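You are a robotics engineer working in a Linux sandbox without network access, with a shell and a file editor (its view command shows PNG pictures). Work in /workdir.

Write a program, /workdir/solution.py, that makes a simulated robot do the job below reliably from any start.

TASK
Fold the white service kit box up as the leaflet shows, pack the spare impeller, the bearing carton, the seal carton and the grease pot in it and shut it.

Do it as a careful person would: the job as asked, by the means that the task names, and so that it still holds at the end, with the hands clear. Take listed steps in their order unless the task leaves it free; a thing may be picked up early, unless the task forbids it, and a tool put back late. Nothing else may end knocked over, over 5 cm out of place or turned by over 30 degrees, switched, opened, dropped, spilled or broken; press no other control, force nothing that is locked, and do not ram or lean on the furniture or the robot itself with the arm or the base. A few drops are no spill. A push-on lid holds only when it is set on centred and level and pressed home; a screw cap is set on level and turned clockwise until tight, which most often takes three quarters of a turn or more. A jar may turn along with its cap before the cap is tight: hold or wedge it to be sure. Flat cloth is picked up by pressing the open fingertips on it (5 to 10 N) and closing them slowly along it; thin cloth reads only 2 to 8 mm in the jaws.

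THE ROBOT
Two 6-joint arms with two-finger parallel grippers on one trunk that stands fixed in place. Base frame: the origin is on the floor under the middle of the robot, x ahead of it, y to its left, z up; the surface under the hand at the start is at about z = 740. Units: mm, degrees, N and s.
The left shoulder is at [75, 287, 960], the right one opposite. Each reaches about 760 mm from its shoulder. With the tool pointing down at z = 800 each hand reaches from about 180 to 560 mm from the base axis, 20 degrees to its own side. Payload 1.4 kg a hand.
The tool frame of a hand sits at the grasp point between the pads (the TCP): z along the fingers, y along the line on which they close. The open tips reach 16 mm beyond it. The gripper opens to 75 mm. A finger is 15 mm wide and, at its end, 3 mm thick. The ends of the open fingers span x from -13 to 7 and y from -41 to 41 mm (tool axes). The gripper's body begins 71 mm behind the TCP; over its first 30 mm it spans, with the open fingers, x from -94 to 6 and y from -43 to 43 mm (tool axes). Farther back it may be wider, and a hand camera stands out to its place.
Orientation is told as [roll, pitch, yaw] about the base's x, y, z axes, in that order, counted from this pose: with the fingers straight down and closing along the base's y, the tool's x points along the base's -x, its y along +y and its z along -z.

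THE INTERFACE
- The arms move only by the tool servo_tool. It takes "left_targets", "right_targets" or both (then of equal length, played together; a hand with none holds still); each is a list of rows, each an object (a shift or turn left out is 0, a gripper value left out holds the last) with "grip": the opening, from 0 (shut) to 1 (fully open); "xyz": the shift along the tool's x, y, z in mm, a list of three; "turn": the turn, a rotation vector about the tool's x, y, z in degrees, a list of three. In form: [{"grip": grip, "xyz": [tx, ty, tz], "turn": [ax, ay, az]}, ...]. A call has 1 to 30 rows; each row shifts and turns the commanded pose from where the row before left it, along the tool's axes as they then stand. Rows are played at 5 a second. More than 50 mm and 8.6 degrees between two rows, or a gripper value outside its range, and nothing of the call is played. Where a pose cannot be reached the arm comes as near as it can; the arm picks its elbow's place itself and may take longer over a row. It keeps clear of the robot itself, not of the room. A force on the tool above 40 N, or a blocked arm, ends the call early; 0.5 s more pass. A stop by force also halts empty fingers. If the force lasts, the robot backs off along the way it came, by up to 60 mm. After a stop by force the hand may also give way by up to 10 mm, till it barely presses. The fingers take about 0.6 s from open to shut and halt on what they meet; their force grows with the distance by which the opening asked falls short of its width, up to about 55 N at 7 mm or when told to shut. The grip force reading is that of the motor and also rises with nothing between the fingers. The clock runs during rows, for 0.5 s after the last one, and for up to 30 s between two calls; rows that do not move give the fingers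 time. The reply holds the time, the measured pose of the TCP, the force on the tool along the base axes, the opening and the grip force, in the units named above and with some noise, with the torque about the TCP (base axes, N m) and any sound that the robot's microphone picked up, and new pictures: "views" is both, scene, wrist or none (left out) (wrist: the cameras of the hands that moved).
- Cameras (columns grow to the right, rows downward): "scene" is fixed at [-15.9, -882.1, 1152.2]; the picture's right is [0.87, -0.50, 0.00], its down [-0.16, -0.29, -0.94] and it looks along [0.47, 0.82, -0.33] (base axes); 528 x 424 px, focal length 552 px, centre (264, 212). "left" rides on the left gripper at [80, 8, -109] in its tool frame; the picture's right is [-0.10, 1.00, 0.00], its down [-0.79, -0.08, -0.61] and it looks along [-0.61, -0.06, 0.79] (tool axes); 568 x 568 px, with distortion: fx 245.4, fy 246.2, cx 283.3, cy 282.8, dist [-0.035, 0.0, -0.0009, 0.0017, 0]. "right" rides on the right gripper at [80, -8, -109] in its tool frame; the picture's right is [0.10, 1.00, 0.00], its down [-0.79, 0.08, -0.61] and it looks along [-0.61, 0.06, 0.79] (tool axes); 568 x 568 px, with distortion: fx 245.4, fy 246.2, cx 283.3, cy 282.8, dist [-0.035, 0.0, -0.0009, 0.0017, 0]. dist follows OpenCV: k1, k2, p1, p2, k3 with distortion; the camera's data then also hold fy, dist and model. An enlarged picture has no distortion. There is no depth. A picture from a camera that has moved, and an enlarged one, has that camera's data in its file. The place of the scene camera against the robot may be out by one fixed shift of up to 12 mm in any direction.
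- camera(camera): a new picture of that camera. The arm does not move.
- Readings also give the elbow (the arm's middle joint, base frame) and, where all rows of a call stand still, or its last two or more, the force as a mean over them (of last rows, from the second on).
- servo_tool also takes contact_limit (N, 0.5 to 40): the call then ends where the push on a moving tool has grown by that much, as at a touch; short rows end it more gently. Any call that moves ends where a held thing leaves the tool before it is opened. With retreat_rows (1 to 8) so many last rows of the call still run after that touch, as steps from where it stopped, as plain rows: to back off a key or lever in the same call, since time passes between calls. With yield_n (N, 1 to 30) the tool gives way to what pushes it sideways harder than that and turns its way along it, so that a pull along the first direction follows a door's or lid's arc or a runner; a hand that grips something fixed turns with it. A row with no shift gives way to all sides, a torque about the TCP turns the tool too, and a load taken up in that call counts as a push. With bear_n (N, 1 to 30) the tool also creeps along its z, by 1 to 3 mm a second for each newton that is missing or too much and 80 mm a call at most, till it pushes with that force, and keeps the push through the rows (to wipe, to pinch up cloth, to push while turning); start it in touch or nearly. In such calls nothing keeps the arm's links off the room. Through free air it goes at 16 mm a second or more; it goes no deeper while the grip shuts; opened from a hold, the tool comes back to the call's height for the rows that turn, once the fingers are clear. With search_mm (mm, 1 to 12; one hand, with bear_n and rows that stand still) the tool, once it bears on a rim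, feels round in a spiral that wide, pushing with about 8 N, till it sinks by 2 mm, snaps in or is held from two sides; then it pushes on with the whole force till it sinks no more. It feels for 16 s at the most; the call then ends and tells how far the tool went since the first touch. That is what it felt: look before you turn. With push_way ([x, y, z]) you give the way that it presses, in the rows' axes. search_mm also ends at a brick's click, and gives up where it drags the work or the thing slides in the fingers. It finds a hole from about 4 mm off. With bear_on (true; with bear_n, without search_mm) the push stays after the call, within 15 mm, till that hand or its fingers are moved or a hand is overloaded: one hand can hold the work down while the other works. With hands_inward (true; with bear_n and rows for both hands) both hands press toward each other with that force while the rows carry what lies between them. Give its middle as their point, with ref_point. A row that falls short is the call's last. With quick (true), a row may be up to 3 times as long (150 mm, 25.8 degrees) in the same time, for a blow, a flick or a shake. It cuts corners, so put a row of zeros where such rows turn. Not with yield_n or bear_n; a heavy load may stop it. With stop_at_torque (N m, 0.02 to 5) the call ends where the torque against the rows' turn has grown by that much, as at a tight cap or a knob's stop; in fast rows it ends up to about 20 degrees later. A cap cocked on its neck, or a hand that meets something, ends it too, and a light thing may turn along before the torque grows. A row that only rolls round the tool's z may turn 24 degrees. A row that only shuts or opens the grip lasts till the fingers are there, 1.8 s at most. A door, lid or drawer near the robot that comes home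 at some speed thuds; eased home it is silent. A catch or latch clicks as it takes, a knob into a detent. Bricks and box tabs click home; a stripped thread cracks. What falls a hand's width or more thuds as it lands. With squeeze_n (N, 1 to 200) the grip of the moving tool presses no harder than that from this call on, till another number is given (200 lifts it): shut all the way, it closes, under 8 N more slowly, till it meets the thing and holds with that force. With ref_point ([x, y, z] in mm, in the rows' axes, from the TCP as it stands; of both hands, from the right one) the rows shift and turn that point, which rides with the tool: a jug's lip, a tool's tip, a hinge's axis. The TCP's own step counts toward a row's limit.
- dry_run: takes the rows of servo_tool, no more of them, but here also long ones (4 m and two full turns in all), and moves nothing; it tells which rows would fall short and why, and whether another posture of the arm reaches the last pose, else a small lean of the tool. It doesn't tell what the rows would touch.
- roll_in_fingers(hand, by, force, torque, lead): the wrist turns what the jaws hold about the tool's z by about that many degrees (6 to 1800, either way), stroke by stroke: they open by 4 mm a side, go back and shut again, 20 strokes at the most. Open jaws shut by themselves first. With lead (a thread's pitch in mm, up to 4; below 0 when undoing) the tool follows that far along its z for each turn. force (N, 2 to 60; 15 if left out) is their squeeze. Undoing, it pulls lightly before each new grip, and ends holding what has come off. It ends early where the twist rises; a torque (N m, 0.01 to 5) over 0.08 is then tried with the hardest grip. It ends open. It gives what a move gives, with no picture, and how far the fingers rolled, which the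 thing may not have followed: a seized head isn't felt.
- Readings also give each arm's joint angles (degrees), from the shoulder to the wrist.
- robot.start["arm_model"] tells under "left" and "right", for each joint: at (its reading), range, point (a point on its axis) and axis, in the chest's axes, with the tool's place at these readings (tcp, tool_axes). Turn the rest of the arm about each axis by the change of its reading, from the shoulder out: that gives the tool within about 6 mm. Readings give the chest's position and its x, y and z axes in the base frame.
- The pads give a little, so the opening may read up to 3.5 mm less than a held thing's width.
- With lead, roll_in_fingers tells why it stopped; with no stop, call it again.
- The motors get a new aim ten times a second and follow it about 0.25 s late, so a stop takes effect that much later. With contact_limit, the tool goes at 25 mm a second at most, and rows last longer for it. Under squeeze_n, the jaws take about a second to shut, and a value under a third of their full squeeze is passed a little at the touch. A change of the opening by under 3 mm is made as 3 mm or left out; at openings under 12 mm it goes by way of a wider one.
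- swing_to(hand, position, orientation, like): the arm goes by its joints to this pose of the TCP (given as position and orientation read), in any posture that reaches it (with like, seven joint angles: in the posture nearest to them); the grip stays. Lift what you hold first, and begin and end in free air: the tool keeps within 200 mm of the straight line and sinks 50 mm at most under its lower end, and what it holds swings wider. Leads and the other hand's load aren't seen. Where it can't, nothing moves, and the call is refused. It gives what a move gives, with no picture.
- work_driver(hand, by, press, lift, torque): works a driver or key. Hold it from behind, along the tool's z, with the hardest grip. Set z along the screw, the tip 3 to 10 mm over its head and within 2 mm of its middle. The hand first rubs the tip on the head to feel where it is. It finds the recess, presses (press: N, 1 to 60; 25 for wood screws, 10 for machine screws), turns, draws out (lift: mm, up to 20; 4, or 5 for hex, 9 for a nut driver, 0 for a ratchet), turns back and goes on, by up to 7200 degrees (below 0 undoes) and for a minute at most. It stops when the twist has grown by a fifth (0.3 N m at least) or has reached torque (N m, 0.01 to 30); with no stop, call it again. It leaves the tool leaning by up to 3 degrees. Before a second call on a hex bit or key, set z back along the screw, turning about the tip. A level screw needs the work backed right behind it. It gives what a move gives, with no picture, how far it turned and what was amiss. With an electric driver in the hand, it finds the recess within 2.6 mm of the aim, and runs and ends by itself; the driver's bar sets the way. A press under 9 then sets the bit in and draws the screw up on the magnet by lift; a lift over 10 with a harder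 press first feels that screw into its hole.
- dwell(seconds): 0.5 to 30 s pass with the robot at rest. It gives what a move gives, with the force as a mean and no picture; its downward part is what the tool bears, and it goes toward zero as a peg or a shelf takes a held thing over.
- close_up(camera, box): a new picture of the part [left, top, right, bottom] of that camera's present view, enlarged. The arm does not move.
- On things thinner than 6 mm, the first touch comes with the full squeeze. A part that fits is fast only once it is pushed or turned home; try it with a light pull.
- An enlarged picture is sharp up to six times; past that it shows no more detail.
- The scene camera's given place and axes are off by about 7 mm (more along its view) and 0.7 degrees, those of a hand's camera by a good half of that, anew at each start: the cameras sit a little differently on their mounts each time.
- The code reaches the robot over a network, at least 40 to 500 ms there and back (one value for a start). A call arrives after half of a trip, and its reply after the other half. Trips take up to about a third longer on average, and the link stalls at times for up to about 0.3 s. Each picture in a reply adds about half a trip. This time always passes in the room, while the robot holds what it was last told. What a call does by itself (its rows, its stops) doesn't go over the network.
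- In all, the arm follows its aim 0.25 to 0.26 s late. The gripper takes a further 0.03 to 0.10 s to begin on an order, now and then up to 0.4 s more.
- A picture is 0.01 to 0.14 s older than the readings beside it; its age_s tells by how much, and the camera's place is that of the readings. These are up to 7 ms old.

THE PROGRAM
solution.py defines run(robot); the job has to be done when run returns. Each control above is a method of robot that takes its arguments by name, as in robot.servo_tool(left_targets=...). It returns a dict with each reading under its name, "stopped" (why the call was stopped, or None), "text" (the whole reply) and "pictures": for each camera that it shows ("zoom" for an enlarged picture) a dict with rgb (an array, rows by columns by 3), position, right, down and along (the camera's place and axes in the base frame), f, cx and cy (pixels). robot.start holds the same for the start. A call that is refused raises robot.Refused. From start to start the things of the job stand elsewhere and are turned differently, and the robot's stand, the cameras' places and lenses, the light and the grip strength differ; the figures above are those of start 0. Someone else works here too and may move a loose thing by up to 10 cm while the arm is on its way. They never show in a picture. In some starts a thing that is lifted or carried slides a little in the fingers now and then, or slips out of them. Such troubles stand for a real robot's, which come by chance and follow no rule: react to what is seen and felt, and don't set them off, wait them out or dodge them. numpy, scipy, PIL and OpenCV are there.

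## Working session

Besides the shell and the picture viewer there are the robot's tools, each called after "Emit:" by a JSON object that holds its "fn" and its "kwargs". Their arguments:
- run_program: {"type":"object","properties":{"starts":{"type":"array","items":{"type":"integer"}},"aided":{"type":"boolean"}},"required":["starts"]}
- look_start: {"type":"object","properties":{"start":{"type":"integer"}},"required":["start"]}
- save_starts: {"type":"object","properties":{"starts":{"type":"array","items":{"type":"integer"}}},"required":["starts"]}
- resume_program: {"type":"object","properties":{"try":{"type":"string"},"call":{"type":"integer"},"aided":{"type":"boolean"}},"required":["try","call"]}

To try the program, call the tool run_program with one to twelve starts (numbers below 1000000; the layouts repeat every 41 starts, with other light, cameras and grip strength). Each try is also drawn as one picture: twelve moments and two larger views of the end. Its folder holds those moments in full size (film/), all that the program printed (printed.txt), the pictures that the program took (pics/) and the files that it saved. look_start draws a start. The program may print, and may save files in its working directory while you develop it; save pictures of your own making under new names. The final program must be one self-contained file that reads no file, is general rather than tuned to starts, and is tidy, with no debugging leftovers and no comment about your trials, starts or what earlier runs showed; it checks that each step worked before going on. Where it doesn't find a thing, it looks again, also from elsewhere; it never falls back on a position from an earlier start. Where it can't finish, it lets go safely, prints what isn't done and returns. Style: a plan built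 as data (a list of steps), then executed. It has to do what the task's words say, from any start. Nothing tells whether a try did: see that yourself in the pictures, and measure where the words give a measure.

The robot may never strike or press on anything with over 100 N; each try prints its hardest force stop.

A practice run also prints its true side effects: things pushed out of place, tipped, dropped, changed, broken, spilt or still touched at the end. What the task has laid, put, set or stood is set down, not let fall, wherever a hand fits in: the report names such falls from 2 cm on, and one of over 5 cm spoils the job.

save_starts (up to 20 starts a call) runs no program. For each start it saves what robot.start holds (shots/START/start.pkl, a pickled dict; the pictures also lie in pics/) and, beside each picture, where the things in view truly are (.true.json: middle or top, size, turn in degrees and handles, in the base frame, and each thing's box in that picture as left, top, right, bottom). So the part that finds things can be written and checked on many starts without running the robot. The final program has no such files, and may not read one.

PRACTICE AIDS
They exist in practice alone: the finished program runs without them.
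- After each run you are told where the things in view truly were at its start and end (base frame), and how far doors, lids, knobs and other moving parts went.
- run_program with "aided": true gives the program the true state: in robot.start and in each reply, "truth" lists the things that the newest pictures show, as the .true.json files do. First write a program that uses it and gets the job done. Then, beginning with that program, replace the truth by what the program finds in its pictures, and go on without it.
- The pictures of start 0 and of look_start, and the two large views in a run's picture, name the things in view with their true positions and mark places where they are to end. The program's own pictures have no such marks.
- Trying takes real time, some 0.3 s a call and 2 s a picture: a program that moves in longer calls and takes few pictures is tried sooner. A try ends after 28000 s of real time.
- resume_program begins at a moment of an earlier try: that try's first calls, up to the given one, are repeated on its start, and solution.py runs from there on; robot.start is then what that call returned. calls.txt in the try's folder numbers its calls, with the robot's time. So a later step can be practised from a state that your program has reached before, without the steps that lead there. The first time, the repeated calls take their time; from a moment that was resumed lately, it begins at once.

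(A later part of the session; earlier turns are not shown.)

```bash
cd /workdir; cat src/p5_packing.py src/p6_plan.py dev/dv.py
```

```text
# --------------------------------------------------------------------------- keeping track of things

def survey(rig):
    """Find the blank, the bench and the items, and learn the errors of the arms and cameras."""
    views = list(rig.first.values())
    find_blank(rig, views)
    rig.bench = find_bench(views, rig.box)
    for hand in HANDS:
        s, middle, fingers_seen = side_of(hand), rig.box.point([0, 30, 0]), False
        out = unit((middle - shoulder(hand)) * [1, 1, 0])
        near = middle - out * max((middle - shoulder(hand)) @ out - 400, 30) + 110 * Z
        aims = [Aim(np.array([350, -380.0 * s, 950]), turn(Z, -5 * s) @ DOWN @ turn(Y, -25), FULL_OPENING)]
        for heading, pitch, roll, back in ((0, 10, 0, 40), (-60, 25, 20, -10), (60, 25, -25, 20), (0, 40, 0, 30), (80, 15, 25, -20)):
            axes = turn(cross(out, Z), pitch) @ turn(out, roll * s) @ tool_axes(-Z, turn(Z, heading * s) @ -out)
            aims.append(Aim(near - out * back, axes, FULL_OPENING))
        for aim in aims:
            if min(rig.margins(hand, [aim], rig.box).values()) > 3:
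                rig.approach(hand, aim)
                fingers_seen = fingers_seen or rig.belief.see_fingers(rig.view(hand, (170, 130, 400, 360)))
                views.append(rig.view(hand))
                rig.belief.see_box(views[-1])
        rig.park(hand)
    views += look_round(rig)
    for view in views:
        view.eye, view.axes = rig.belief.camera(*view.source, rig.belief.x)
    rig.bench = find_bench(views, rig.box)
    spot_items(rig, views)


def find_blank(rig, views):
    """Try the flat blank either way round; if neither fits, look from the watch posts too."""
    for _ in range(2):
        fits = []
        for yaw in (0, 180):
            belief = deepcopy(rig.belief)
            belief.x[PLACE] = find_box(views, Box((420, 0, yaw), 0 * rig.box.angles), np.arange(yaw - 90, yaw + 90, 6))
            belief.nudged(15, 3)
            fits.append((sum(belief.see_box(copy(view)) or 0 for view in views) / len(views), belief))
        share, belief = max(fits, key=lambda fit: fit[0])
        rig.belief.x[PLACE] = belief.x[PLACE]
        if share > 0.55:
            rig.belief = belief
            for view in views:
                view.eye, view.axes = belief.camera(*view.source, belief.x)
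            return
        rig.bench = find_bench(views, rig.box)
        views = look_round(rig)
    raise Trouble("the blank was not found")


def look_round(rig):
    """Whole pictures from both watch posts and from the fixed camera."""
    for hand in sorted(HANDS, key=lambda hand: -rig.aim[hand].p[2]):
        rig.park(hand)
    return [rig.view(camera) for camera in (*HANDS, "scene")]


def inspect(rig, likely):
    """Measure the box from both watch posts; `likely` gives the creases that may have moved and their likely angles."""
    before = rig.box
    for name, angle in likely.items():
        rig.belief.expect(name, angle, 20)
    rig.belief.nudged(5, 2)
    for hand in sorted(HANDS, key=lambda hand: -rig.aim[hand].p[2]):
        rig.park(hand)
    fits = []
    for reach in (0, 60, 220):
        belief = deepcopy(rig.belief)
        if reach:
            yaws = belief.x[PLACE][2] + np.arange(-1, 1.01, 20 / reach) * reach / 4
            belief.x[PLACE] = find_box(look_round(rig), belief.box, yaws, reach)
        corners = np.r_[belief.box.corners(), before.folded({"place": belief.box.place}).corners()]
        views = [rig.close_view(hand, corners, 20) for hand in HANDS]
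        fits.append(fit_box(belief, views, before, list(likely)))
        if fits[-1][0] > 0.7:
            break
    share, belief = max(fits, key=lambda fit: fit[0])
    if share < 0.5:
        raise Trouble("the box can't be made out")
    rig.belief = belief


def fit_box(belief, views, before, unsure):
    """Find the box's place by its sure parts, then the unsure creases; returns the share of rim found and the belief."""
    if unsure:
        rough = deepcopy(belief)
        for view in views:
            rough.see_box(view, unsure)
        box = rough.box
        box = find_shape(views, [box, box.folded({name: before.angle(name) for name in unsure})], unsure)
        belief.x[PLACE] = box.place
        for name in unsure:
            belief.expect(name, box.angle(name), 2)
    return np.mean([belief.see_box(view) or 0 for view in views]), belief


def spot_items(rig, views):
    """Note the items that these views show somewhere new."""
    for item in rig.items:
        place = find_item(views, item, rig.bench)
        if place is not None and (item.place is None or norm(place - item.place) > 30):
            item.place = place + Z * CARD * (rig.box.distances(place[None] + CARD * Z).min() < 2)


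def search(rig, item):
    """Look for an item from one place after another."""
    item.place = None
    views = look_round(rig)
    posts = [(hand, x, y, heading) for x, y, heading in ((350, 380, 5), (400, 130, -30), (300, 450, 40)) for hand in HANDS]
    for hand, x, y, heading in posts:
        spot_items(rig, views)
        if item.place is not None:
            return
        s = side_of(hand)
        with suppress(Trouble):
            rig.approach(hand, Aim(np.array([x, -s * y, 960.0]), turn(Z, -s * heading) @ DOWN @ turn(Y, -20), FULL_OPENING))
            views.append(rig.view(hand))
    raise Trouble(f"the {item.name} was not found")


# --------------------------------------------------------------------------- handling the items

SLOTS = list(product((-44, 44), (-32, 30)))     # where the items go: clear of the wings and the flap


def gripping(item, place, heading, pitch, opening, **rest):
    """The fingertips stand on either side of an item, level with its underside."""
    axes = turn(Z, heading) @ DOWN @ turn(Y, -pitch)
    return Aim(place, axes, opening, np.array([lowest_x(axes), 0, TIP]), item=item, **rest)


def taking(item):
    def path(box, heading, pitch):
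        low = gripping(item, item.place, heading, pitch, FULL_OPENING)
        return [low.backed(55).shifted(-12 * low.axes[:, 0]), low.shifted(28 * Z), low]
    return path


def setting(item):
    def path(box, spot, heading, pitch):
        low = gripping(item, np.array(spot), heading, pitch, item.width, bite=12)
        loose = replace(low, opening=min(item.width + 14, FULL_OPENING), bite=0)
        height = 40 + 40 * (spot[2] > TABLE + 1)
        return [low.shifted(height * Z), low, loose, loose.shifted(height * Z)]
    return path


def sight_item(rig, hand, item):
    """Measure an item's place in a close picture; returns by how much it was off."""
    seen = fit_item(rig.close_view(hand, item.corners(), 45), item)
    if seen is None:
        return None
    shift, turned = seen.place - item.place, item.square * ((seen.yaw - item.yaw + 45) % 90 - 45)
    item.place, item.yaw = seen.place, item.yaw + turned
    return norm(shift) + abs(turned) / 2


def plan_shift(rig, item, spots, headings, pitches):
    """The hand, and its ways to take an item and to set it down; a carton is best taken square on."""
    options = []
    for skews in ((0,), (-12, 12), (-24, 24)) if item.square else ((-30, 0, 30),):
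        grips = [item.yaw + quarter + skew for quarter in range(0, 360, 90) for skew in skews]
        for hand, pitch in product(HANDS, pitches):
            takes = rig.rank(taking(item), product(grips, [pitch]), [hand])
            sets = takes and rig.rank(setting(item), product(spots, headings, [pitch]), [hand])
            if sets:
                score = soft_min([takes[0].score, sets[0].score, 14]) - abs(pitch) / 15 - item.square * skews[-1] / 3
                options.append((score, hand, takes[0].way, sets[0].way))
    if not options:
        raise OutOfReach(f"the {item.name} can't be reached")
    return max(options, key=lambda option: option[0])[1:]


def shift_item(rig, item, spots, headings, pitches):
    """Take an item and set it down at one of these spots."""
    for _ in range(7):
        if item.place is None:
            search(rig, item)
        hand, (heading, pitch), (spot, *way) = plan_shift(rig, item, spots, headings, pitches)
        rig.approach(hand, taking(item)(rig.box, heading, pitch)[0])
        yaw, off = item.yaw, sight_item(rig, hand, item)
        if off is None:
            item.place = None
        elif off < 9:
            break
    else:
        raise Trouble(f"the {item.name} can't be made out")
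    _, over, low = taking(item)(rig.box, heading + item.yaw - yaw, pitch)
    rig.go(hand, over, step=15, rest=1)
    rig.go(hand, low.shifted(4 * Z), replace(low, force=-1.5 * Z), step=6, rest=1)
    if rig.where(hand)[2] > low.p[2] + 8:
        raise Trouble(f"a finger landed on the {item.name}")
    rig.held[hand] = held = replace(low, opening=item.width, bite=12)
    rig.go(hand, held, rest=5, squeeze_n=20)
    rig.go(hand, held.shifted(40 * Z), step=10, rest=1)
    if abs(rig.opening(hand) - item.width) > 8:
        raise Trouble(f"the {item.name} is not in the fingers")
    box, spot = rig.box, np.array(spot)
    rig.approach(hand, setting(item)(box, spot, *way)[0])
    if spot[2] > TABLE + 1:
        rig.look(hand)
        spot = rig.box.point(box.local(spot))
    set_down(rig, hand, spot, *way)


def set_down(rig, hand, spot, heading, pitch):
    """Lower the held item until it bears on what is under it, then let go."""
    item = rig.held[hand].item
    above, low, loose, clear = setting(item)(rig.box, spot, heading, pitch)
    rig.go(hand, above, low.shifted(12 * Z), step=10, rest=1)
    rig.go(hand, replace(low, force=-3 * Z), step=4, rest=2)
    rig.go(hand, loose, rest=3, squeeze_n=200)
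    del rig.held[hand]
    item.place, item.yaw = low.p, heading
    rig.go(hand, clear, step=12, rest=1)
    if sight_item(rig, hand, item) is None:
        item.place = None


def set_aside(rig, item, places):
    """Put an item on a bare spot that the box, at any of these places, leaves free."""
    spots = rig.bench.spots
    others = [thing.distances(spots) - 75 for thing in rig.items if thing is not item and thing.place is not None]
    free = np.min([Box(place, rig.box.angles).distances(spots).min(0) - 115 for place in places] + others, 0) > 0
    spots = spots[free & (abs(spots[:, 1]) > 380) & (spots[:, 1] * item.place[1] > 0)]
    spots = spots[np.argsort(norm(abs(spots[:, :2]) - [380, 450]))[:4]]
    shift_item(rig, item, list(map(tuple, spots)), range(-90, 91, 30), (-18, 0, 15, 30, 45))


def packed(rig, item):
    return item.place is not None and min(abs(rig.box.local(item.place)[:2] - slot).max() for slot in SLOTS) < 13


def pack(rig, item):
    """Put an item in a free corner of the tray, after first fetching it nearer if need be."""
    if item.place is None:
        search(rig, item)
    box = rig.box
    spots = [box.point([*slot, CARD]) for slot in SLOTS]
    spots = [tuple(spot) for spot in spots
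             if all(thing is item or thing.place is None or thing.distances(spot) > item.width / 2 + 3 for thing in rig.items)]
    own_row = [spot for spot in spots if (spot[1] - box.origin[1]) * item.place[1] > 0]
    for choice in (own_row, spots):
        with suppress(OutOfReach):
            return shift_item(rig, item, choice, box.place[2] + np.arange(0, 360, 90 if item.square else 30), (0, 15))
    set_aside(rig, item, [box.place])


# --------------------------------------------------------------------------- the plan

@dataclass
class Step:
    """One piece of the job, tried until it is seen to be done."""
    name: str
    action: callable
    arguments: tuple
    stance: tuple               # where the box had best lie for it: x, y, yaw
    likely: dict                # the creases that it moves, and where they should come to rest
    done: callable
    tries: int = 4


def at_least(*bounds):
    """A check that creases, given as pairs of name and angle, have reached these angles."""
    return lambda rig: all(rig.box.angle(name) >= angle for name, angle in bounds)


def make_plan(rig):
    """The leaflet's steps, the packing and the shutting, for the way round that the blank lies."""
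    lid_on_right = cosd(rig.box.place[2]) < 0
    near, far = ("right", "left") if lid_on_right else ("left", "right")

    def stance(x, y, yaw=180, inland=75):
        x = max(x, rig.bench.edge + inland)
        return (x, y, yaw) if lid_on_right else (x, -y, 180 - yaw)

    def upright(side):
        return {side + " side": 88, side + " front ear": -8, side + " back ear": -8}

    near_side, far_side = near + " side", far + " side"
    close, roomy, middle = stance(372, 38, inland=58), stance(420, 35, inland=125), stance(385, 25, inland=60)
    plan = [
        Step("lift the far side", raise_side, (far_side,), close, {far_side: 12}, at_least((far_side, 6)), tries=6),
        Step("fold the far side up", fold_over, (far_side, 149), close, upright(far), at_least((far_side, 84))),
        Step("lift the near side", lift_edge, (near_side,), roomy, {near_side: 8}, at_least((near_side, 6)), tries=8),
        Step("fold the near side up", fold_over, (near_side, 149), roomy, upright(near), at_least((near_side, 84)))]
    for end, side in product(("front", "back"), (far, near)):
        ear = f"{side} {end} ear"
        plan.append(Step(f"fold the {ear} in", twist_ear, (ear,), middle, {ear: 92, side + " side": 85}, at_least((ear, 86))))
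    plan += [
        Step("lift the front wall", raise_edge, ("front wall", 50, "inner wall", 6), middle,
             {"front wall": 22, "wall top": 2, "inner wall": 2}, at_least(("front wall", 8))),
        Step("roll the front wall into its slots", roll_front, (), middle,
             {"front wall": 90, "wall top": 81, "inner wall": 98, near_side: 89, far_side: 89}, at_least(("front wall", 84))),
        Step("lift the back wall", raise_back, (58,), middle, {"back wall": 22, "lid": 0}, at_least(("back wall", 12))),
        Step("fold the back wall up", swing_lid, (), middle, {"back wall": 48, "lid": 42}, at_least(("back wall", 36), ("lid", 25)))]
    for wing in (near + " wing", far + " wing"):
        plan.append(Step(f"fold the {wing} in", twist_wing, (wing,), stance(415, 30, 140),
                         {wing: 88, "back wall": 46, "lid": 40}, at_least((wing, 84))))
    last = stance(382, 20, 184)
    plan.append(Step("fold the flap in", twist_flap, (), last, {"flap": 54, "back wall": 42, "lid": 34}, at_least(("flap", 46))))
    for item in rig.items:
        plan.append(Step(f"pack the {item.name}", pack, (item,), None, {}, lambda rig, item=item: packed(rig, item), tries=6))
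    plan.append(Step("shut the lid", shut_lid, (), last, {"back wall": 89, "lid": 90, "flap": 84}, at_least(("back wall", 84), ("lid", 85))))
    return plan


def leaflet_gap(rig, place):
    corners = Box(place, rig.box.angles).corners()
    return rig.bench.leaflet_room(np.r_[corners, (corners + np.roll(corners, 1, 0)) / 2]).min()


def feasible(rig, place, action, *arguments):
    """Think an action through with the box at that place."""
    double = copy(rig)
    double.belief, double.rehearsing = deepcopy(rig.belief), True
    double.belief.x[PLACE] = place
    try:
        action(double, *arguments)
    except Rehearsed:
        return True
    except OutOfReach:
        return False


STANCE_SPREAD = np.array([12, 35, 7.0])     # x, y and yaw: how far the box may lie from a stance


def choose_stance(rig, step):
    """The place nearest to a step's stance at which the box has room and the arms can do it."""
    if abs(change_to(rig.box, step.stance) / STANCE_SPREAD).max() < 1 and leaflet_gap(rig, rig.box.place) > 8:
        yield rig.box.place
    offsets = sorted(grid(range(-4, 5), range(-3, 4), range(-3, 4)).reshape(-1, 3), key=norm)
    places = (place for place in step.stance + offsets * STANCE_SPREAD if leaflet_gap(rig, place) > 18 and place[0] > rig.bench.edge + 42)
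    yield from islice(places, 60)


def make_room(rig, places):
    """Set aside the items that the box would come near at any of these places."""
    spot_items(rig, look_round(rig))
    for item in rig.items:
        if item.place is None:
            search(rig, item)
        if not packed(rig, item) and min(Box(place, rig.box.angles).distances(item.place[None]).min() for place in places) < 75:
            set_aside(rig, item, places)


def move_box(rig, goal):
    """Bring the box toward a goal: in one go if it can be, else as far as the leaflet and the arms allow."""
    start, change = rig.box.place, change_to(rig.box, goal)
    make_room(rig, [start + change * share for share in np.linspace(0, 1, 6)])
    least = min(leaflet_gap(rig, start) - 2, 10)
    for part in ((1, 1, 1), (0.5, 0.5, 0.5), (1, 1, 0), (0, 0, 1), (0, 1, 0), (1, 0, 0), (0.25, 0.25, 0.25)):
        worthwhile = abs(change * part / STANCE_SPREAD).max() > 0.25
        if worthwhile and all(leaflet_gap(rig, start + change * part * share) > least for share in np.linspace(0.1, 1.1, 6)):
            for action in (carry, drag)[:1 + (rig.box.angle("back wall") < 5 and rig.box.angle("front wall") < 5)]:
                with suppress(OutOfReach):
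                    return action(rig, start + change * part)
    raise Trouble("the box can't be moved to where it is needed")


def take_stance(rig, step):
    """Move the box until the step can be done where it lies."""
    goal = next((place for place in choose_stance(rig, step) if feasible(rig, place, step.action, *step.arguments)), None)
    if goal is None:
        raise Trouble("there is no place for the box at which that can be done")
    for _ in range(6):
        off = abs(change_to(rig.box, goal) / STANCE_SPREAD).max()
        if off < 0.25 or (off < 0.8 and feasible(rig, rig.box.place, step.action, *step.arguments)):
            return
        move_box(rig, goal)
        inspect(rig, {})


def let_go(rig):
    """After trouble: take the load off both hands, set down what is held, open and draw back."""
    with suppress(Trouble):
        rig.move({hand: [rig.here(hand)] for hand in HANDS})
    for hand, held in list(rig.held.items()):
        with suppress(Trouble):
            if rig.opening(hand) > held.opening - 15:
                rig.travel(hand, held.shifted(40 * Z))
                set_down(rig, hand, held.p, atand(-held.axes[0, 1], held.axes[1, 1]), np.degrees(np.arcsin(-held.axes[2, 0])))
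        if rig.held.pop(hand, None):
            held.item.place = None
    for hand in sorted(HANDS, key=lambda hand: -rig.where(hand)[2]):
        with suppress(Trouble):
            loose = replace(rig.here(hand), opening=min(rig.opening(hand) + 14, FULL_OPENING), bite=0)
            rig.go(hand, loose, rest=2, squeeze_n=200)
            rig.go(hand, loose.backed(25), loose.backed(45).shifted(15 * Z))


def perform(rig, step):
    """Try a step until it is seen to be done; returns whether it is."""
    for _ in range(step.tries):
        if step.done(rig):
            return True
        for part in ("act", "check"):
            try:
                if part == "check":
                    inspect(rig, step.likely)
                    continue
                if step.stance:
                    take_stance(rig, step)
                step.action(rig, *step.arguments)
            except Trouble as trouble:
                print(f"{step.name}: {trouble}")
                let_go(rig)
    return step.done(rig)


def run(robot):
    rig = Rig(robot)
    survey(rig)
    plan = make_plan(rig)
    for k, step in enumerate(plan):
        if not perform(rig, step):
            print("Not done:", ", ".join(step.name for step in plan[k:]))
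            return
    print("The box is folded, packed and shut.")
"""development helpers: counting robot, checkpoints, truth printing, overlays"""
import sys,pickle,os,time,traceback; sys.path.insert(0,'/workdir/dev')
from core import *
import core
np.set_printoptions(precision=1,suppress=True,linewidth=170)
SH={'':'box','right side':'RS','left side':'LS','right front ear':'RFE','left front ear':'LFE','right back ear':'RBE','left back ear':'LBE','front wall':'FW','wall top':'WT','inner wall':'IW','back wall':'BW','lid':'LID','lid flap':'FL','right lid wing':'RW','left lid wing':'LW'}
PN={'RS':'right side','LS':'left side','RFE':'right front ear','LFE':'left front ear','RBE':'right back ear','LBE':'left back ear','FW':'front wall','WT':'wall top','IW':'inner wall','BW':'back wall','LID':'lid','FL':'flap','RW':'right wing','LW':'left wing'}
AB={v:k for k,v in PN.items()}
def angles(r):
    o={}
    for t in r.get('truth',[]):
        n=t['name'][22:]
        if t['name'].startswith('white') and n in SH: o[SH[n]]=t['now'] if 'now' in t else (*t['centre'],t['yaw'],t['tilt'])
    return o
def things(r): return {i.name:(*t['centre'],t['yaw'],t['tilt']) for t in r.get('truth',[]) for i in KIT if t['name'].endswith(i.name) and not t['name'].startswith('goal') and 'centre' in t}
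def log(*a): open('log.txt','a').write(' '.join(map(str,a)).replace('np.float64','')+'\n')
f0=lambda v:','.join(f'{c:.0f}' for c in v).replace('-0,','0,')
class Count:
    def __init__(s,robot,n=0): s._r=robot; s.n=n; s.start=robot.start; s.Refused=robot.Refused; s.last=robot.start; s.true=angles(robot.start); s.things=things(robot.start)
    def __getattr__(s,k):
        f=getattr(s._r,k)
        def g(**kw):
            s.n+=1; r=f(**kw); s.last=r
            s.true.update(angles(r)); s.things.update(things(r))
            if r.get('stopped') or (k=='servo_tool' and 'short' in r['text']): log('ODD',s.n,r.get('stopped'),[l for l in r['text'].split('\n') if 'short' in l])
            snd=re.findall('heard:.*',r.get('text',''))
            if snd: log('SOUND',s.n,snd)
            return r
        return g
def small(v):
    v=copy(v); v.rgb=v.rgb.astype(np.uint8); v.masks={}; v.__dict__.pop('red',None); return v
def big(v): v.rgb=v.rgb.astype(np.float32); return v
def save(rig,name):
    d={k:v for k,v in rig.__dict__.items() if k!='robot'}; d['reply']={k:v for k,v in rig.reply.items() if k!='pictures'}
    d['first']={k:small(v) for k,v in rig.first.items()}
    for v in d['first'].values(): v.rgb=v.arms=None
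    os.makedirs('ck',exist_ok=True); pickle.dump((rig.robot.n,d,rig.robot.true),open(f'ck/{rig.robot.n}.pkl','wb'))
def load(robot,run,call):
    import glob
    n,d,true=pickle.load(open(glob.glob(f'/workdir/runs/{run}*/ck/{call}.pkl')[0],'rb')); rig=Rig.__new__(Rig); rig.__dict__=d; rig.robot=Count(robot,n); rig.robot.true={**true,**rig.robot.true}
    return rig
def snap(rig,c=(0,0,30),half=60):
    u=rig.first['scene'].project(rig.box.point(c)); x0=np.clip(u[0]-half*1.245,0,528-2.49*half); y0=np.clip(u[1]-half,0,424-2*half)
    rig.robot.close_up(camera='scene',box=[int(x0),int(y0),int(x0+2.49*half),int(y0+2*half)])
def overlay(view,name):
    im=cv2.resize(np.clip(view.rgb[...,::-1],0,255).astype(np.uint8),None,fx=1.25,fy=1.25)
    if hasattr(view,'marks'):
        for u,g in zip(view.project(view.marks[0]),view.marks[1]): cv2.circle(im,tuple(int(c*1.25+.6) for c in u),1,(0,200,0) if g else (0,0,255),-1)
    if name: os.makedirs('fit',exist_ok=True); cv2.imwrite(f'fit/{name}.jpg',im)
    return im
RIG=[None]; LAST={}; CHEAT=[False]
def install():
  _see=Belief.see_box
  def see(self,view,unsure=()):
    r=_see(self,view,unsure)
    if not unsure and RIG[0]: overlay(view,f'{RIG[0].robot.n:04d}_{view.source[0]}_{int(100*(r or 0))}')
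    return r
  Belief.see_box=see
  _play=Rig.play
  def play(self,poses,rows_per_call,*pa,**o):
    try: _play(self,poses,rows_per_call,*pa,**o)
    finally:
        B=self.box; s=f'{self.robot.n} {sys._getframe(3 if sys._getframe(2).f_code.co_name=="go" else 2).f_code.co_name[:9]}'
        for h in poses:
            a=self.aim[h]; p,R=self.pose(h)
            s+=f' {h[0]}@{f0(B.local(self.where(h)))} e{f0(B.axes.T@(self.where(h)-a.p))} r{f0(B.axes.T@rotvec(R@a.axes.T))} F{f0(B.axes.T@self.felt(h))} w{self.opening(h):.0f}/{self.reply[h+"_finger_force"]:.0f}'
        for k,v in angles(self.robot.last).items():
            if k=='box':
                if k not in LAST or max(abs(np.subtract(v,LAST[k])))>1.5: s+=f' box{f0(v)}'; LAST[k]=v
            elif abs(v-LAST.get(k,0))>1.2: s+=f' {k}={v:.0f}'; LAST[k]=v
        for k,v in things(self.robot.last).items():
            if k in LAST and max(abs(np.subtract(v,LAST[k])))>3: s+=f' {k[:3]}{f0(v)}'
            LAST[k]=v
        log(s)
  Rig.play=play
  _cp=Rig.choose_pair; _ch=Rig.choose
  def rnd(r): return re.sub(r'(\d\.\d)\d+',r'\1',str(r))
  def cp(self,*a): r=_cp(self,*a); self.rehearsing or log('  pair',rnd(r)); return r
  def ch(self,*a): r=_ch(self,*a); self.rehearsing or log('  choose',rnd(r)); return r
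  Rig.choose_pair=cp; Rig.choose=ch
  _fb=core.fit_box
  def fb(belief,views,before,unsure):
    rig=RIG[0]; os.makedirs('obs',exist_ok=True); pickle.dump((belief,[small(v) for v in views],before,unsure,dict(rig.robot.true)),open(f'obs/{rig.robot.n:04d}.pkl','wb'))
    r=_fb(belief,views,before,unsure); rig.share=r[0]; return r
  core.fit_box=fb
  _in=core.inspect
  def ins(rig,likely):
    try: _in(rig,likely)
    finally:
        B=rig.box; T=rig.robot.true; o=[]; bad=False
        for k,v in sorted(T.items()):
            if k=='box': o.append('@'+f0((v[0],v[1],v[3]))+' d'+f0(change_to(Box((v[0],v[1],v[3]),B.angles),B.place))+(f' tilt{v[4]}' if v[4] else '')); continue
            b=B.angle(PN[k])
            if PN[k] in likely or abs(b-v)>4: o.append(f'{k}={v:.0f}'+(f'/{b:.0f}' if abs(b-v)>2 else ''))
            if CHEAT[0] and abs(b-v)>5: rig.belief.expect(PN[k],v,1)
        if 'box' not in T or not rig.robot.last.get('truth'): o=['@'+f0(B.place)]+[f'{AB[k]}~{B.angle(k):.0f}' for k in likely]
        log('SEEN',rig.robot.n,f't{rig.reply["time"]:.0f} s{getattr(rig,"share",0):.2f}',*o)
    save(rig,'')
  core.inspect=ins
  _pf=core.perform
  def pf(rig,step): log('STEP',rig.robot.n,step.name); return _pf(rig,step)
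  core.perform=pf
  _si=core.sight_item
  def si(rig,hand,item):
    r=_si(rig,hand,item); t=rig.robot.things.get(item.name)
    log('ITEM',rig.robot.n,item.name[:4],hand[0],'none' if r is None else f'off{r:.0f}','@'+f0(item.place),t and f'd{f0(item.place[:2]-t[:2])} y{(item.yaw-t[3]+45)%90-45:.0f} tilt{t[4]}'); return r
  core.sight_item=si
  _fi=core.fit_item
  def fi(view,item):
    os.makedirs('obs',exist_ok=True); pickle.dump((small(view),item,RIG[0].robot.things.get(item.name)),open(f'obs/item{RIG[0].robot.n:04d}.pkl','wb')); return _fi(view,item)
  core.fit_item=fi
  core.print=lambda *a: log('SAYS',RIG[0].robot.n,*a)
def begin(robot):
    install(); rig=RIG[0]=Rig(Count(robot)); survey(rig); T=rig.robot.things; b=rig.robot.true.get('box')
    log('SURVEY',rig.robot.n,f't{rig.reply["time"]:.0f}',int(rig.bench.edge),f0(rig.bench.leaflet),b and 'd'+f0(change_to(Box((b[0],b[1],b[3]),rig.box.angles),rig.box.place)),*[i.name[:3]+('-' if i.place is None else f0(i.place[:2]-T[i.name][:2]) if i.name in T else '?') for i in rig.items])
    save(rig,''); return rig
def resume(robot,run,call):
    install(); rig=RIG[0]=load(robot,run,call); return rig
def carry_on(rig,first=0,last=99):
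    plan=core.make_plan(rig)
    try:
        for k,st in enumerate(plan):
            if first<=k<=last and not core.perform(rig,st): log('FAILED',k,st.name); return False
    except Exception: log('CRASH',traceback.format_exc()); return False
    log('END',rig.robot.n,rig.reply['time']); return True
def filming(rig,fn,where,half=40):
    old=Rig.play
    def p(self,poses,*a,**k):
        old(self,poses,*a,**k)
        if fn in (sys._getframe(3).f_code.co_name,sys._getframe(2).f_code.co_name): snap(self,where(self),half)
    Rig.play=p
```

```bash
cd /workdir; cat src/p2_sight.py
```

```text
# --------------------------------------------------------------------------- seeing

def rim_samples():
    """Points along the panels' rims: place, outward normal, panel and whether the rim is cut."""
    rims = []
    for i, panel in enumerate(PANELS):
        for k, (a, b) in enumerate(zip(panel.corners, np.roll(panel.corners, -1, 0))):
            rims.append((a, b, panel.normals[k], i, k not in panel.creases))
    for s in (-1, 1):
        rims.append(([36 * s, -79, CARD / 2], [70 * s, -79, CARD / 2], -Y, 0, True))
    samples = []
    for a, b, normal, i, cut in rims:
        a, b = np.array(a, float), np.array(b, float)
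        count = int((norm(b - a) - 3) / 5)
        for t in (np.arange(count) + 0.8) / (count + 0.6):
            p = a + (b - a) * t
            on_tab = PANELS[i].name == "inner wall" and p[1] < -192 and 33 < abs(p[0]) < 73
            if not on_tab:
                samples.append((p, normal, i, cut))
    return [np.array(column) for column in zip(*samples)]


def lineage():
    """For each panel, the creases that move it."""
    table = np.zeros((len(PANELS), len(PANELS)), bool)
    for i, panel in enumerate(PANELS[1:], 1):
        table[i] = table[INDEX[panel.parent]]
        table[i, i] = True
    return table


RIM, RIM_NORMAL, RIM_PANEL, RIM_CUT = rim_samples()
MOVED_BY = lineage()


def tints(rgb):
    """Colours as red against green, blue against green and brightness, in logarithms."""
    red, green, blue = parts(np.log(rgb + 6))
    return np.stack([red - green, blue - green, (red + green + blue) / 3], -1)


COLOURS = {     # tests on a pixel's tints, counted from those of the table
    "table": lambda red, blue, light: (abs(red) < 0.08) & (abs(blue) < 0.08) & (abs(light + 0.12) < 0.58),
    "card": lambda red, blue, light: (abs(red - 0.17) < 0.15) & (abs(blue + 0.19) < 0.17) & (red - blue > 0.15) & (light > -0.2),
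    "black": lambda red, blue, light: (light + blue - red < -0.75) & (abs(red - 0.1) < 0.25) & (blue > -0.4),
    "green": lambda red, blue, light: (red < -0.2) & (blue < -0.25),
    "orange": lambda red, blue, light: (red > 0.4) & (blue < -0.5),
    "red": lambda red, blue, light: (red > 0.5) & (blue > -0.4)}


class View:
    """A picture with its camera's place."""

    def __init__(self, picture):
        self.rgb = np.asarray(picture["rgb"], np.float32)
        self.eye = np.array(picture["position"], float)
        self.axes = np.c_[picture["right"], picture["down"], picture["along"]]
        self.focal = np.array([picture["f"], picture.get("fy", picture["f"])])
        self.centre = np.array([picture["cx"], picture["cy"]])
        self.dist = picture.get("dist", [0] * 5)
        self.size = np.array(self.rgb.shape[1::-1])
        self.arms = None        # the pixels that the arms may cover
        self.source = None      # the camera's name, the link angles and the camera's stated mount
        self.table = None       # the table's tints in this camera
        self.masks = {}

    def mask(self, colour):
        if colour not in self.masks:
            shades = tints(cv2.GaussianBlur(self.rgb, (0, 0), 0.8)) - self.table
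            self.masks.update({name: test(*parts(shades)) for name, test in COLOURS.items()})
        return self.masks[colour]

    def at(self, image, points):
        """An image's values where these points show, and 0 where they don't."""
        pixels = np.clip(self.project(points) + 0.5, 0, self.size - 1).astype(int)
        return image[pixels[..., 1], pixels[..., 0]] * self.shows(points)

    def table_tints(self):
        """The table is the bluest large thing ahead of the robot."""
        points = grid(range(340, 700, 10), range(-500, 500, 10), TABLE)
        rgb = np.stack([self.at(self.rgb[..., k], points).ravel() for k in range(3)], 1)
        shades = tints(rgb[rgb.max(1) > 80])
        blue = shades[:, 1] - shades[:, 0]
        return np.median(shades[(blue >= np.percentile(blue, 70)) & (blue <= np.percentile(blue, 95))], 0)

    def project(self, points):
        d = (points - self.eye) @ self.axes
        x, y = parts(d[..., :2] / np.maximum(d[..., 2:], 1))
        k1, k2, p1, p2, _ = self.dist
        rr = np.minimum(x * x + y * y, 4)
        gain = 1 + k1 * rr + k2 * rr * rr
        bent = [x * gain + 2 * p1 * x * y + p2 * (rr + 2 * x * x), y * gain + p1 * (rr + 2 * y * y) + 2 * p2 * x * y]
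        return np.stack(bent, -1) * self.focal + self.centre

    def rays(self, pixels):
        matrix = np.array([[self.focal[0], 0, self.centre[0]], [0, self.focal[1], self.centre[1]], [0, 0, 1]])
        xy = cv2.undistortPoints(np.array(pixels, float).reshape(-1, 1, 2), matrix, np.array(self.dist, float))[:, 0]
        return np.c_[xy, np.ones(len(xy))] @ self.axes.T

    def on_level(self, pixels, z):
        rays = self.rays(pixels)
        return self.eye + rays * ((z - self.eye[2]) / rays[:, 2:])

    def shows(self, points, border=0):
        d, pixels = points - self.eye, self.project(points)
        ahead = d @ self.axes[:, 2] > np.maximum(20, 0.5 * norm(d))
        return ahead & (pixels > border).all(-1) & (pixels < self.size - 1 - border).all(-1)

    def mark_arms(self, segments, cell=8):
        pixels = grid(*(np.arange(cell / 2, size + cell / 2, cell) for size in self.size[::-1]), 0)[..., 1::-1]
        rays = unit(self.rays(pixels))
        lengths = (self.eye[2] - TABLE) / np.maximum(-rays[:, 2:], 0.25)
        ends = self.eye + np.stack([35 * rays, lengths * rays], 1)
        covered = (segment_gaps(ends[:, None, None], segments) < RADII + 4).any((1, 2)).reshape(pixels.shape[:2])
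        self.arms = covered.repeat(cell, 0).repeat(cell, 1)[:self.size[1], :self.size[0]]

    def window(self, points, spare):
        """The square part of the picture that shows these points with some mm to spare."""
        pixels = np.clip(self.project(points[:, None] + spare * np.r_[np.eye(3), -np.eye(3)]).reshape(-1, 2), 0, self.size)
        width = np.clip(np.ptp(pixels, axis=0).max(), 95, self.size.min())
        corner = np.clip((pixels.min(0) + pixels.max(0) - width) / 2, 0, self.size - width)
        return [*corner, *corner + width]


def search_box(views, box, xs, ys, yaws):
    """The place, among these, at which the box's shape covers the most card and the least table."""
    flat = grid(range(-168, 169, 24), range(-216, 370, 24), CARD / 2).reshape(-1, 3)
    gaps = Box((0, 0, 0), 0 * box.angles).distances(flat + TABLE * Z)
    inside = np.array([box.point(p, PANELS[i].name) for p, i in zip(flat, gaps.argmin(0))])[gaps.min(0) < 0]
    around = box.point(grid(range(-180, 181, 20), range(-230, 380, 20), 0).reshape(-1, 3))
    around = around[abs(box.distances(around).min(0) - 20) < 12]
    places = grid(xs, ys, yaws).reshape(-1, 3)
    scores = np.zeros(len(places))
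    for view in views:
        evidence = cv2.GaussianBlur(view.mask("card") - view.mask("table").astype(np.float32), (0, 0), 2)
        bare = around[np.isinf(box.first_hit(view.eye, around))]
        local, signs = box.local(np.r_[inside, bare]), np.r_[np.ones(len(inside)), -2 * np.ones(len(bare))]
        for yaw in yaws:
            chosen = places[:, 2] == yaw
            points = local @ turn(Z, yaw).T + (places[chosen] * [1, 1, 0] + TABLE * Z)[:, None]
            scores[chosen] += view.at(evidence, points) @ signs
    return places[scores.argmax()]


def find_box(views, box, yaws, reach=220):
    """The box's rough place, from a coarse search and a finer one."""
    steps = np.arange(-reach, reach + 1, 20)
    x, y, yaw = search_box(views, box, box.place[0] + steps, box.place[1] + steps, yaws)
    steps = np.arange(-4, 5)
    return search_box(views, box, x + 5 * steps, y + 5 * steps, yaw + 1.5 * steps)


def bare_table(views, points):
    """Whether any of the views shows the table at these points."""
    return np.any([view.at(view.mask("table"), points) for view in views], 0)


def find_bench(views, box):
    """Find the table's near edge and the leaflet's foot where the bare table ends."""
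    cell = 4
    points = grid(np.arange(100, 1000, cell), np.arange(-640, 641, cell), TABLE)
    blank = box.distances(points.reshape(-1, 3)).min(0).reshape(points.shape[:2]) < 8
    bare = bare_table(views, points)
    share = bare[:, abs(points[0, :, 1]) < 480].mean(1)
    edge = max(range(6, 80), key=lambda i: share[i:i + 3].sum() - share[i - 6:i].sum())
    half = LEAFLET_WIDTH / 2
    outside = np.r_[grid((-18, -6), np.linspace(-half, half, 20), 0).reshape(-1, 3),
                    grid((10, 30, 50), (-half - 10, half + 10), 0).reshape(-1, 3)]
    inside = grid((6, 20, 50), np.linspace(8 - half, half - 8, 20), 0).reshape(-1, 3)
    places, best = grid(np.arange(480, 860, cell), np.arange(-300, 301, 10), TABLE).reshape(-1, 3), (-np.inf,)
    for yaw in range(-30, 31, 2):
        cells = ((places[:, None] + np.r_[outside, inside] @ turn(Z, yaw).T - points[0, 0]) / cell + 0.5).astype(int)
        free = (bare | blank)[np.minimum(cells[..., 0], len(bare) - 1), cells[..., 1]]
        scores = free[:, :len(outside)].sum(1) - free[:, len(outside):].sum(1)
        best = max(best, (scores.max(), *places[scores.argmax(), :2], yaw))
    roomy = cv2.erode(bare.astype(np.uint8), np.ones((21, 21)), borderValue=0)[::6, ::6] > 0
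    return Bench(points[edge, 0, 0], np.array(best[1:], float), points[::6, ::6][roomy])


def find_item(views, item, bench):
    """Where the views agree on a patch of the item's colour and size on table or card, or None."""
    cell = 4
    points = grid(np.arange(bench.edge - 60, 900, cell), np.arange(-700, 701, cell), TABLE + (item.foot + item.height) / 2)
    distance = norm(grid(range(-14, 15), range(-14, 15), 0)) * cell
    disc, ring = (part / part.sum() for part in (distance < 0.45 * item.width, abs(distance - item.width / 2 - 22) < 6))
    scores = 0
    for view in views:
        own, table, card = (view.at(view.mask(colour) & ~view.arms, points).astype(np.float32) for colour in (item.colour, "table", "card"))
        patch = np.maximum(cv2.filter2D(own, -1, disc - 1.5 * ring), 0)
        scores += patch * cv2.filter2D(table + card, -1, ring) - 0.5 * cv2.filter2D(table, -1, disc)
    scores[bench.leaflet_room(points) < 0] = 0
    return points.reshape(-1, 3)[scores.argmax()] * [1, 1, 0] + TABLE * Z if scores.max() > 0.15 else None


def fit_item(view, item):
    """Fit an item's outline to the patch of its colour near where it should be; None if that fails."""
    scale = view.focal[0] / norm(item.place - view.eye)
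    ring = item.place + np.array([(45 * cosd(a), 45 * sind(a), 0) for a in range(0, 360, 5)])
    view.table = np.r_[view.table[:2], np.percentile(view.at(tints(view.rgb)[..., 2], ring), 60) + 0.2]
    patch = (view.mask(item.colour) & ~view.arms).astype(np.uint8)
    patch = cv2.morphologyEx(patch, cv2.MORPH_OPEN, np.ones((int(scale) + 1,) * 2))
    count, labels, stats, middles = cv2.connectedComponentsWithStats(cv2.dilate(patch, np.ones((int(10 * scale),) * 2)))
    off = norm(middles - view.project(item.place + Z * item.height / 2)) / scale
    near = [k for k in range(1, count) if off[k] < 45 and stats[k, cv2.CC_STAT_AREA] > (20 * scale) ** 2]
    if not near:
        return None
    pixels = np.argwhere(np.isin(labels, near) & (patch > 0))[:, ::-1]
    ways = np.array([(cosd(a), sind(a)) for a in range(0, 360, 10)])
    extents = (pixels @ ways.T).max(0)

    def placed(x):
        return replace(item, place=np.array([x[0], x[1], item.place[2]]), yaw=x[2])

    def misses(x):
        return ((view.project(placed(x).corners()) @ ways.T).max(0) - extents) / scale - x[3]

    middle = view.on_level(pixels.mean(0), item.place[2] + item.height / 2)[0]
    fit = min((least_squares(misses, [*middle[:2], yaw, 0], loss="soft_l1") for yaw in (1, 31, 61)), key=lambda fit: fit.cost)
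    return placed(fit.x) if abs(fit.x[3]) < 3.5 and np.std(fit.fun) < 2.5 else None


def visible_rims(view, box, chosen):
    """Those of the chosen rim points that should show as a step from bright card to something darker."""
    index = np.flatnonzero(chosen)
    panels, cut = RIM_PANEL[index], RIM_CUT[index]
    turns = box.turns[panels]
    points = np.einsum("nij,nj->ni", turns, RIM[index]) + box.shifts[panels]
    out, up = np.einsum("nij,nj->ni", turns, RIM_NORMAL[index]), turns[:, :, 2]
    sight = unit(view.eye - points)
    facing = (sight * up).sum(1)
    points = points + up * np.sign(facing)[:, None] * CARD / 2
    distance = norm(view.eye - points)
    seen = view.shows(points, 8) & (abs(facing) > 0.17) & ~view.at(view.arms, points)
    seen &= box.first_hit(view.eye, points - 2 * out) > 1 - 2 / distance
    dark_edge = cut & ((sight * out).sum(1) * CARD * view.focal[0] / distance > 0.9)
    beyond = points + 3.5 * unit(out - sight * (sight * out).sum(1)[:, None])
    seen &= dark_edge | np.isinf(box.first_hit(view.eye, beyond)) | (cut & (panels == 0))
    return index[seen], points[seen], out[seen], cross(up, out)[seen]


def rim_steps(view, points, out, along, reach):
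    """Look across each rim for the step: pixel normal, offset of the step and its strength."""
    pixels = view.project(points)
    tangent = unit(view.project(points + along) - pixels)
    normal = tangent[:, ::-1] * [1, -1]
    normal *= np.sign(((view.project(points + out) - pixels) * normal).sum(1))[:, None]
    if not hasattr(view, "red"):
        view.red = gaussian_filter(view.rgb[..., 0], 0.6)
        view.bright = max(np.percentile(view.red, 97), 120)
    span = int(np.ceil(reach.max())) + 2
    offsets = np.arange(-2 * span, 2 * span + 1) / 2
    spots = pixels[:, None] + normal[:, None] * offsets[None, :, None]
    red = map_coordinates(view.red, [spots[..., 1], spots[..., 0]], order=1, mode="nearest")
    inner, offsets = red[:, :-4], offsets[2:-2]
    step = (inner - red[:, 4:]) / (inner + 20) * (inner > 0.55 * view.bright)
    best = (np.minimum(step, 0.3 + 0.1 * step) * np.exp(-(offsets / reach[:, None]) ** 2)
            * (abs(offsets) <= reach[:, None])).argmax(1)
    rows = np.arange(len(best))
    for _ in range(2):
        best = np.clip(best, 1, len(offsets) - 2)
        best = best - 1 + np.stack([step[rows, best + k] for k in (-1, 0, 1)]).argmax(0)
    best = np.clip(best, 1, len(offsets) - 2)
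    a, b, c = (step[rows, best + k] for k in (-1, 0, 1))
    return normal, offsets[best] + np.clip(0.25 * (a - c) / (a - 2 * b + c - 1e-6), -0.5, 0.5), b


def moved_rims(creases):
    return MOVED_BY[:, [INDEX[name] for name in creases]].any(1)[RIM_PANEL]


def rim_score(views, box, creases):
    """How well the rims that these creases move match the pictures."""
    score = 0.0
    for view in views:
        index, points, out, along = visible_rims(view, box, moved_rims(creases))
        if len(index):
            reach = np.maximum(2, 2.2 * view.focal[0] / norm(points - view.eye))
            _, offset, strength = rim_steps(view, points, out, along, reach)
            score += ((strength > 0.1) * (1 - 0.3 * abs(offset) / reach) - 0.35).sum()
            score -= view.at(view.mask("table"), points - 6 * out).sum()
    return score


def find_shape(views, boxes, creases):
    """Starting from each of these shapes, turn crease after crease to where the most rim shows."""
    found = []
    for box in boxes:
        for coarse in (True, False):
            for name in sorted(creases, key=INDEX.get):
                angles = np.arange(-21, 121, 3) if coarse else box.angle(name) + np.arange(-6, 6.1, 1.5)
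                box = max((box.folded({name: angle}) for angle in angles),
                          key=lambda bent: rim_score(views, bent, [name]) - 0.03 * abs(bent.angle(name) - box.angle(name)))
        found.append(box)
    return max(found, key=lambda box: rim_score(views, box, creases))


ARM_SPREAD = [0.6, 0.7, 0.8, 1.8, 1.5, 2.8,     # joint offsets, degrees
              2, 2, 2, 0.6, 1.2,                # shift and tilt of the shoulder
              3, 3, 3.5, 0.3, 0.3, 0.3]         # shift and turn of the camera on its mount
SLOT = {"left": slice(0, 17), "right": slice(17, 34), "scene": slice(34, 40)}
PLACE, ANGLES = slice(40, 43), slice(43, 43 + len(PANELS))
SILHOUETTE_TIP = np.array([3.7, FULL_OPENING / 2 + 2.5, TIP])


class Belief:
    """A Kalman filter over the errors of the arms and cameras and the state of the box."""

    def __init__(self):
        self.x = np.zeros(ANGLES.stop)
        self.cov = np.diag(np.r_[ARM_SPREAD * 2, [9] * 3, [0.7] * 3, [8, 8, 3], [0.03] * len(PANELS)] ** 2)

    @property
    def box(self):
        return Box(self.x[PLACE], self.x[ANGLES])

    def loosen(self, index, value, spread):
        if value is not None:
            self.x[index] = value
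        self.cov[index, :] = self.cov[:, index] = 0
        self.cov[index, index] = spread ** 2

    def expect(self, name, angle, spread):
        self.loosen(ANGLES.start + INDEX[name], angle, spread)

    def nudged(self, shift, yaw):
        """The box may have slid by about this much."""
        self.cov[PLACE, PLACE] += np.diag([shift, shift, yaw]) ** 2

    def true_pose(self, hand, q, x=None):
        """Where the tool is when the links stand at the angles q, offsets aside."""
        errors = (self.x if x is None else x)[SLOT[hand]]
        p, axes = chain(hand, q + errors[:6])[:2]
        tilt = spin([*errors[9:11], 0])
        return shoulder(hand) + errors[6:9] + tilt @ (p - shoulder(hand)), tilt @ axes

    def link_angles(self, hand, p, axes):
        """The inverse of true_pose."""
        errors = self.x[SLOT[hand]]
        tilt = spin([*errors[9:11], 0])
        return joints_for(hand, shoulder(hand) + (p - shoulder(hand) - errors[6:9]) @ tilt, tilt.T @ axes) - errors[:6]

    def camera(self, name, q, mount, x):
        """A camera's true place and axes; mount is its stated pose on the tool or in the room."""
        errors = x[SLOT[name]][-6:]
        p, axes = (np.zeros(3), np.eye(3)) if name == "scene" else self.true_pose(name, q, x)
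        return p + axes @ (mount[0] + errors[:3]), axes @ spin(errors[3:]) @ mount[1]

    def absorb(self, jacobian, prior, change, information):
        """Take in a fit whose parameters had this prior covariance and moved by `change`."""
        gain = self.cov @ jacobian.T
        self.x += gain @ np.linalg.solve(prior, change)
        self.cov -= gain @ np.linalg.solve(np.eye(len(prior)) + information @ prior, information) @ gain.T
        self.cov = (self.cov + self.cov.T) / 2

    def see_fingers(self, view):
        """The two open fingertips in the hand's own picture tell how its camera sits."""
        hand, _, mount = view.source
        dark = cv2.morphologyEx((view.rgb.max(2) < 100).astype(np.uint8), cv2.MORPH_OPEN, np.ones((5, 5)))
        labels = cv2.connectedComponents(dark)[1]
        local = copy(view)

        def pixels(x):
            errors = x[SLOT[hand]][-6:]
            local.eye, local.axes = mount[0] + errors[:3], spin(errors[3:]) @ mount[1]
            return local.project(SILHOUETTE_TIP * [[1, -1, 1], [1, 1, 1]]).ravel()

        found, middle = [], view.size[0] // 2
        for half, left in ((labels[:, :middle], 0), (labels[:, middle:], middle)):
            root = half[-5][half[-5] > 0]
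            if not len(root):
                return False
            rows, columns = np.nonzero(half == np.bincount(root).argmax())
            found += [columns[rows <= rows.min() + 4].mean() + left, rows.min() - 0.5]
        miss = found - pixels(self.x)
        jacobian = np.array([pixels(self.x + 0.01 * e) - pixels(self.x) for e in np.eye(len(self.x))]).T * 100
        total = jacobian @ self.cov @ jacobian.T + np.eye(4) * 1.5 ** 2
        if miss @ np.linalg.solve(total, miss) > 25:
            return False
        gain = self.cov @ jacobian.T @ np.linalg.inv(total)
        self.x += gain @ miss
        self.cov -= gain @ jacobian @ self.cov
        return True

    def see_box(self, view, unsure=()):
        """Fit the box's rims to a picture, but for those that unsure creases move.

        Returns the share of them that was found, or None if hardly any is in view."""
        name, q, mount = view.source
        eye, axes = self.camera(name, q, mount, self.x)
        jacobian = np.zeros((9 + len(PANELS), len(self.x)))
        jacobian[6:, PLACE.start:] = np.eye(3 + len(PANELS))
        for i in range(SLOT[name].start, SLOT[name].stop):
            moved = self.camera(name, q, mount, self.x + 0.01 * np.eye(len(self.x))[i])
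            jacobian[:6, i] = np.r_[moved[0] - eye, rotvec(moved[1] @ axes.T)] * 100
        noise = np.r_[[0.5] * 3, [0.12] * 3, [0.02] * 3, [0.02] * len(PANELS)] ** 2
        prior = jacobian @ self.cov @ jacobian.T + np.diag(noise)
        start = np.r_[np.zeros(6), self.x[PLACE.start:]]
        y, spread, inverse = start.copy(), prior, np.linalg.inv(prior)
        for share in (0.3, 0.4, 0.5, 0.6, 1, 1, 1):
            view.eye, view.axes = eye + y[:3], spin(y[3:6]) @ axes
            box = Box(y[6:9], y[9:])
            index, points, out, along = visible_rims(view, box, ~moved_rims(unsure))
            if len(index) < 12:
                return None
            pixels = view.project(points)
            gradient = np.stack([view.project(points + 0.1 * e) - pixels for e in np.eye(3)], -1) * 10
            motion = np.einsum("nij,nkj->nki", gradient, self.rim_motion(view, box, index, points))
            tangent = unit(view.project(points + along) - pixels)
            across = np.einsum("nki,ni->nk", motion, tangent[:, ::-1] * [1, -1])
            doubt = np.sqrt(np.einsum("nk,kl,nl->n", across, spread, across))
            scale = np.maximum(norm(gradient[:, 0]), 1)
            normal, offset, strength = rim_steps(view, points, out, along, np.clip(2.5 * doubt + 1.5 * scale, 3, 45))
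            across = np.einsum("nki,ni->nk", motion, normal)
            sigma = scale * np.where(RIM_CUT[index], 0.9, 2.5)
            move = np.zeros(len(y))
            for width in (3, 1.5, 0.8, 0.5, 0.4):
                miss = (offset - across @ move) / (0.5 * sigma + 0.5 * doubt * max(width - 0.5, 0))
                weight = (strength > 0.1) / sigma ** 2 / (1 + miss ** 2) ** 2
                information = across.T @ (across * weight[:, None])
                move = np.linalg.solve(information + inverse, across.T @ (weight * offset) + inverse @ (start - y))
            y += move
            spread = (1 - share) ** 2 * spread + np.linalg.inv(information + inverse)
        good = (strength > 0.1) & (abs(offset - across @ move) < 0.9 * sigma)
        view.marks = points, good
        if good.sum() >= max(12, 0.45 * len(good)):
            self.absorb(jacobian, prior, y - start, information)
        return good.mean()

    @staticmethod
    def rim_motion(view, box, index, points):
        """How rim points move against the camera with each parameter of the fit."""
        count, degree = len(points), np.pi / 180
        hinges = np.array([box.point(panel.hinge, panel.name) for panel in PANELS])
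        axes = np.array([box.way(panel.axis, panel.name) for panel in PANELS])
        return np.concatenate([
            np.broadcast_to(-np.eye(3), (count, 3, 3)),
            -cross(np.eye(3)[None], (points - view.eye)[:, None]) * degree,
            np.broadcast_to(np.eye(3)[:2], (count, 2, 3)),
            cross(Z, points - box.origin)[:, None] * degree,
            cross(axes[None], points[:, None] - hinges) * degree * MOVED_BY[RIM_PANEL[index]][..., None]], 1)
```

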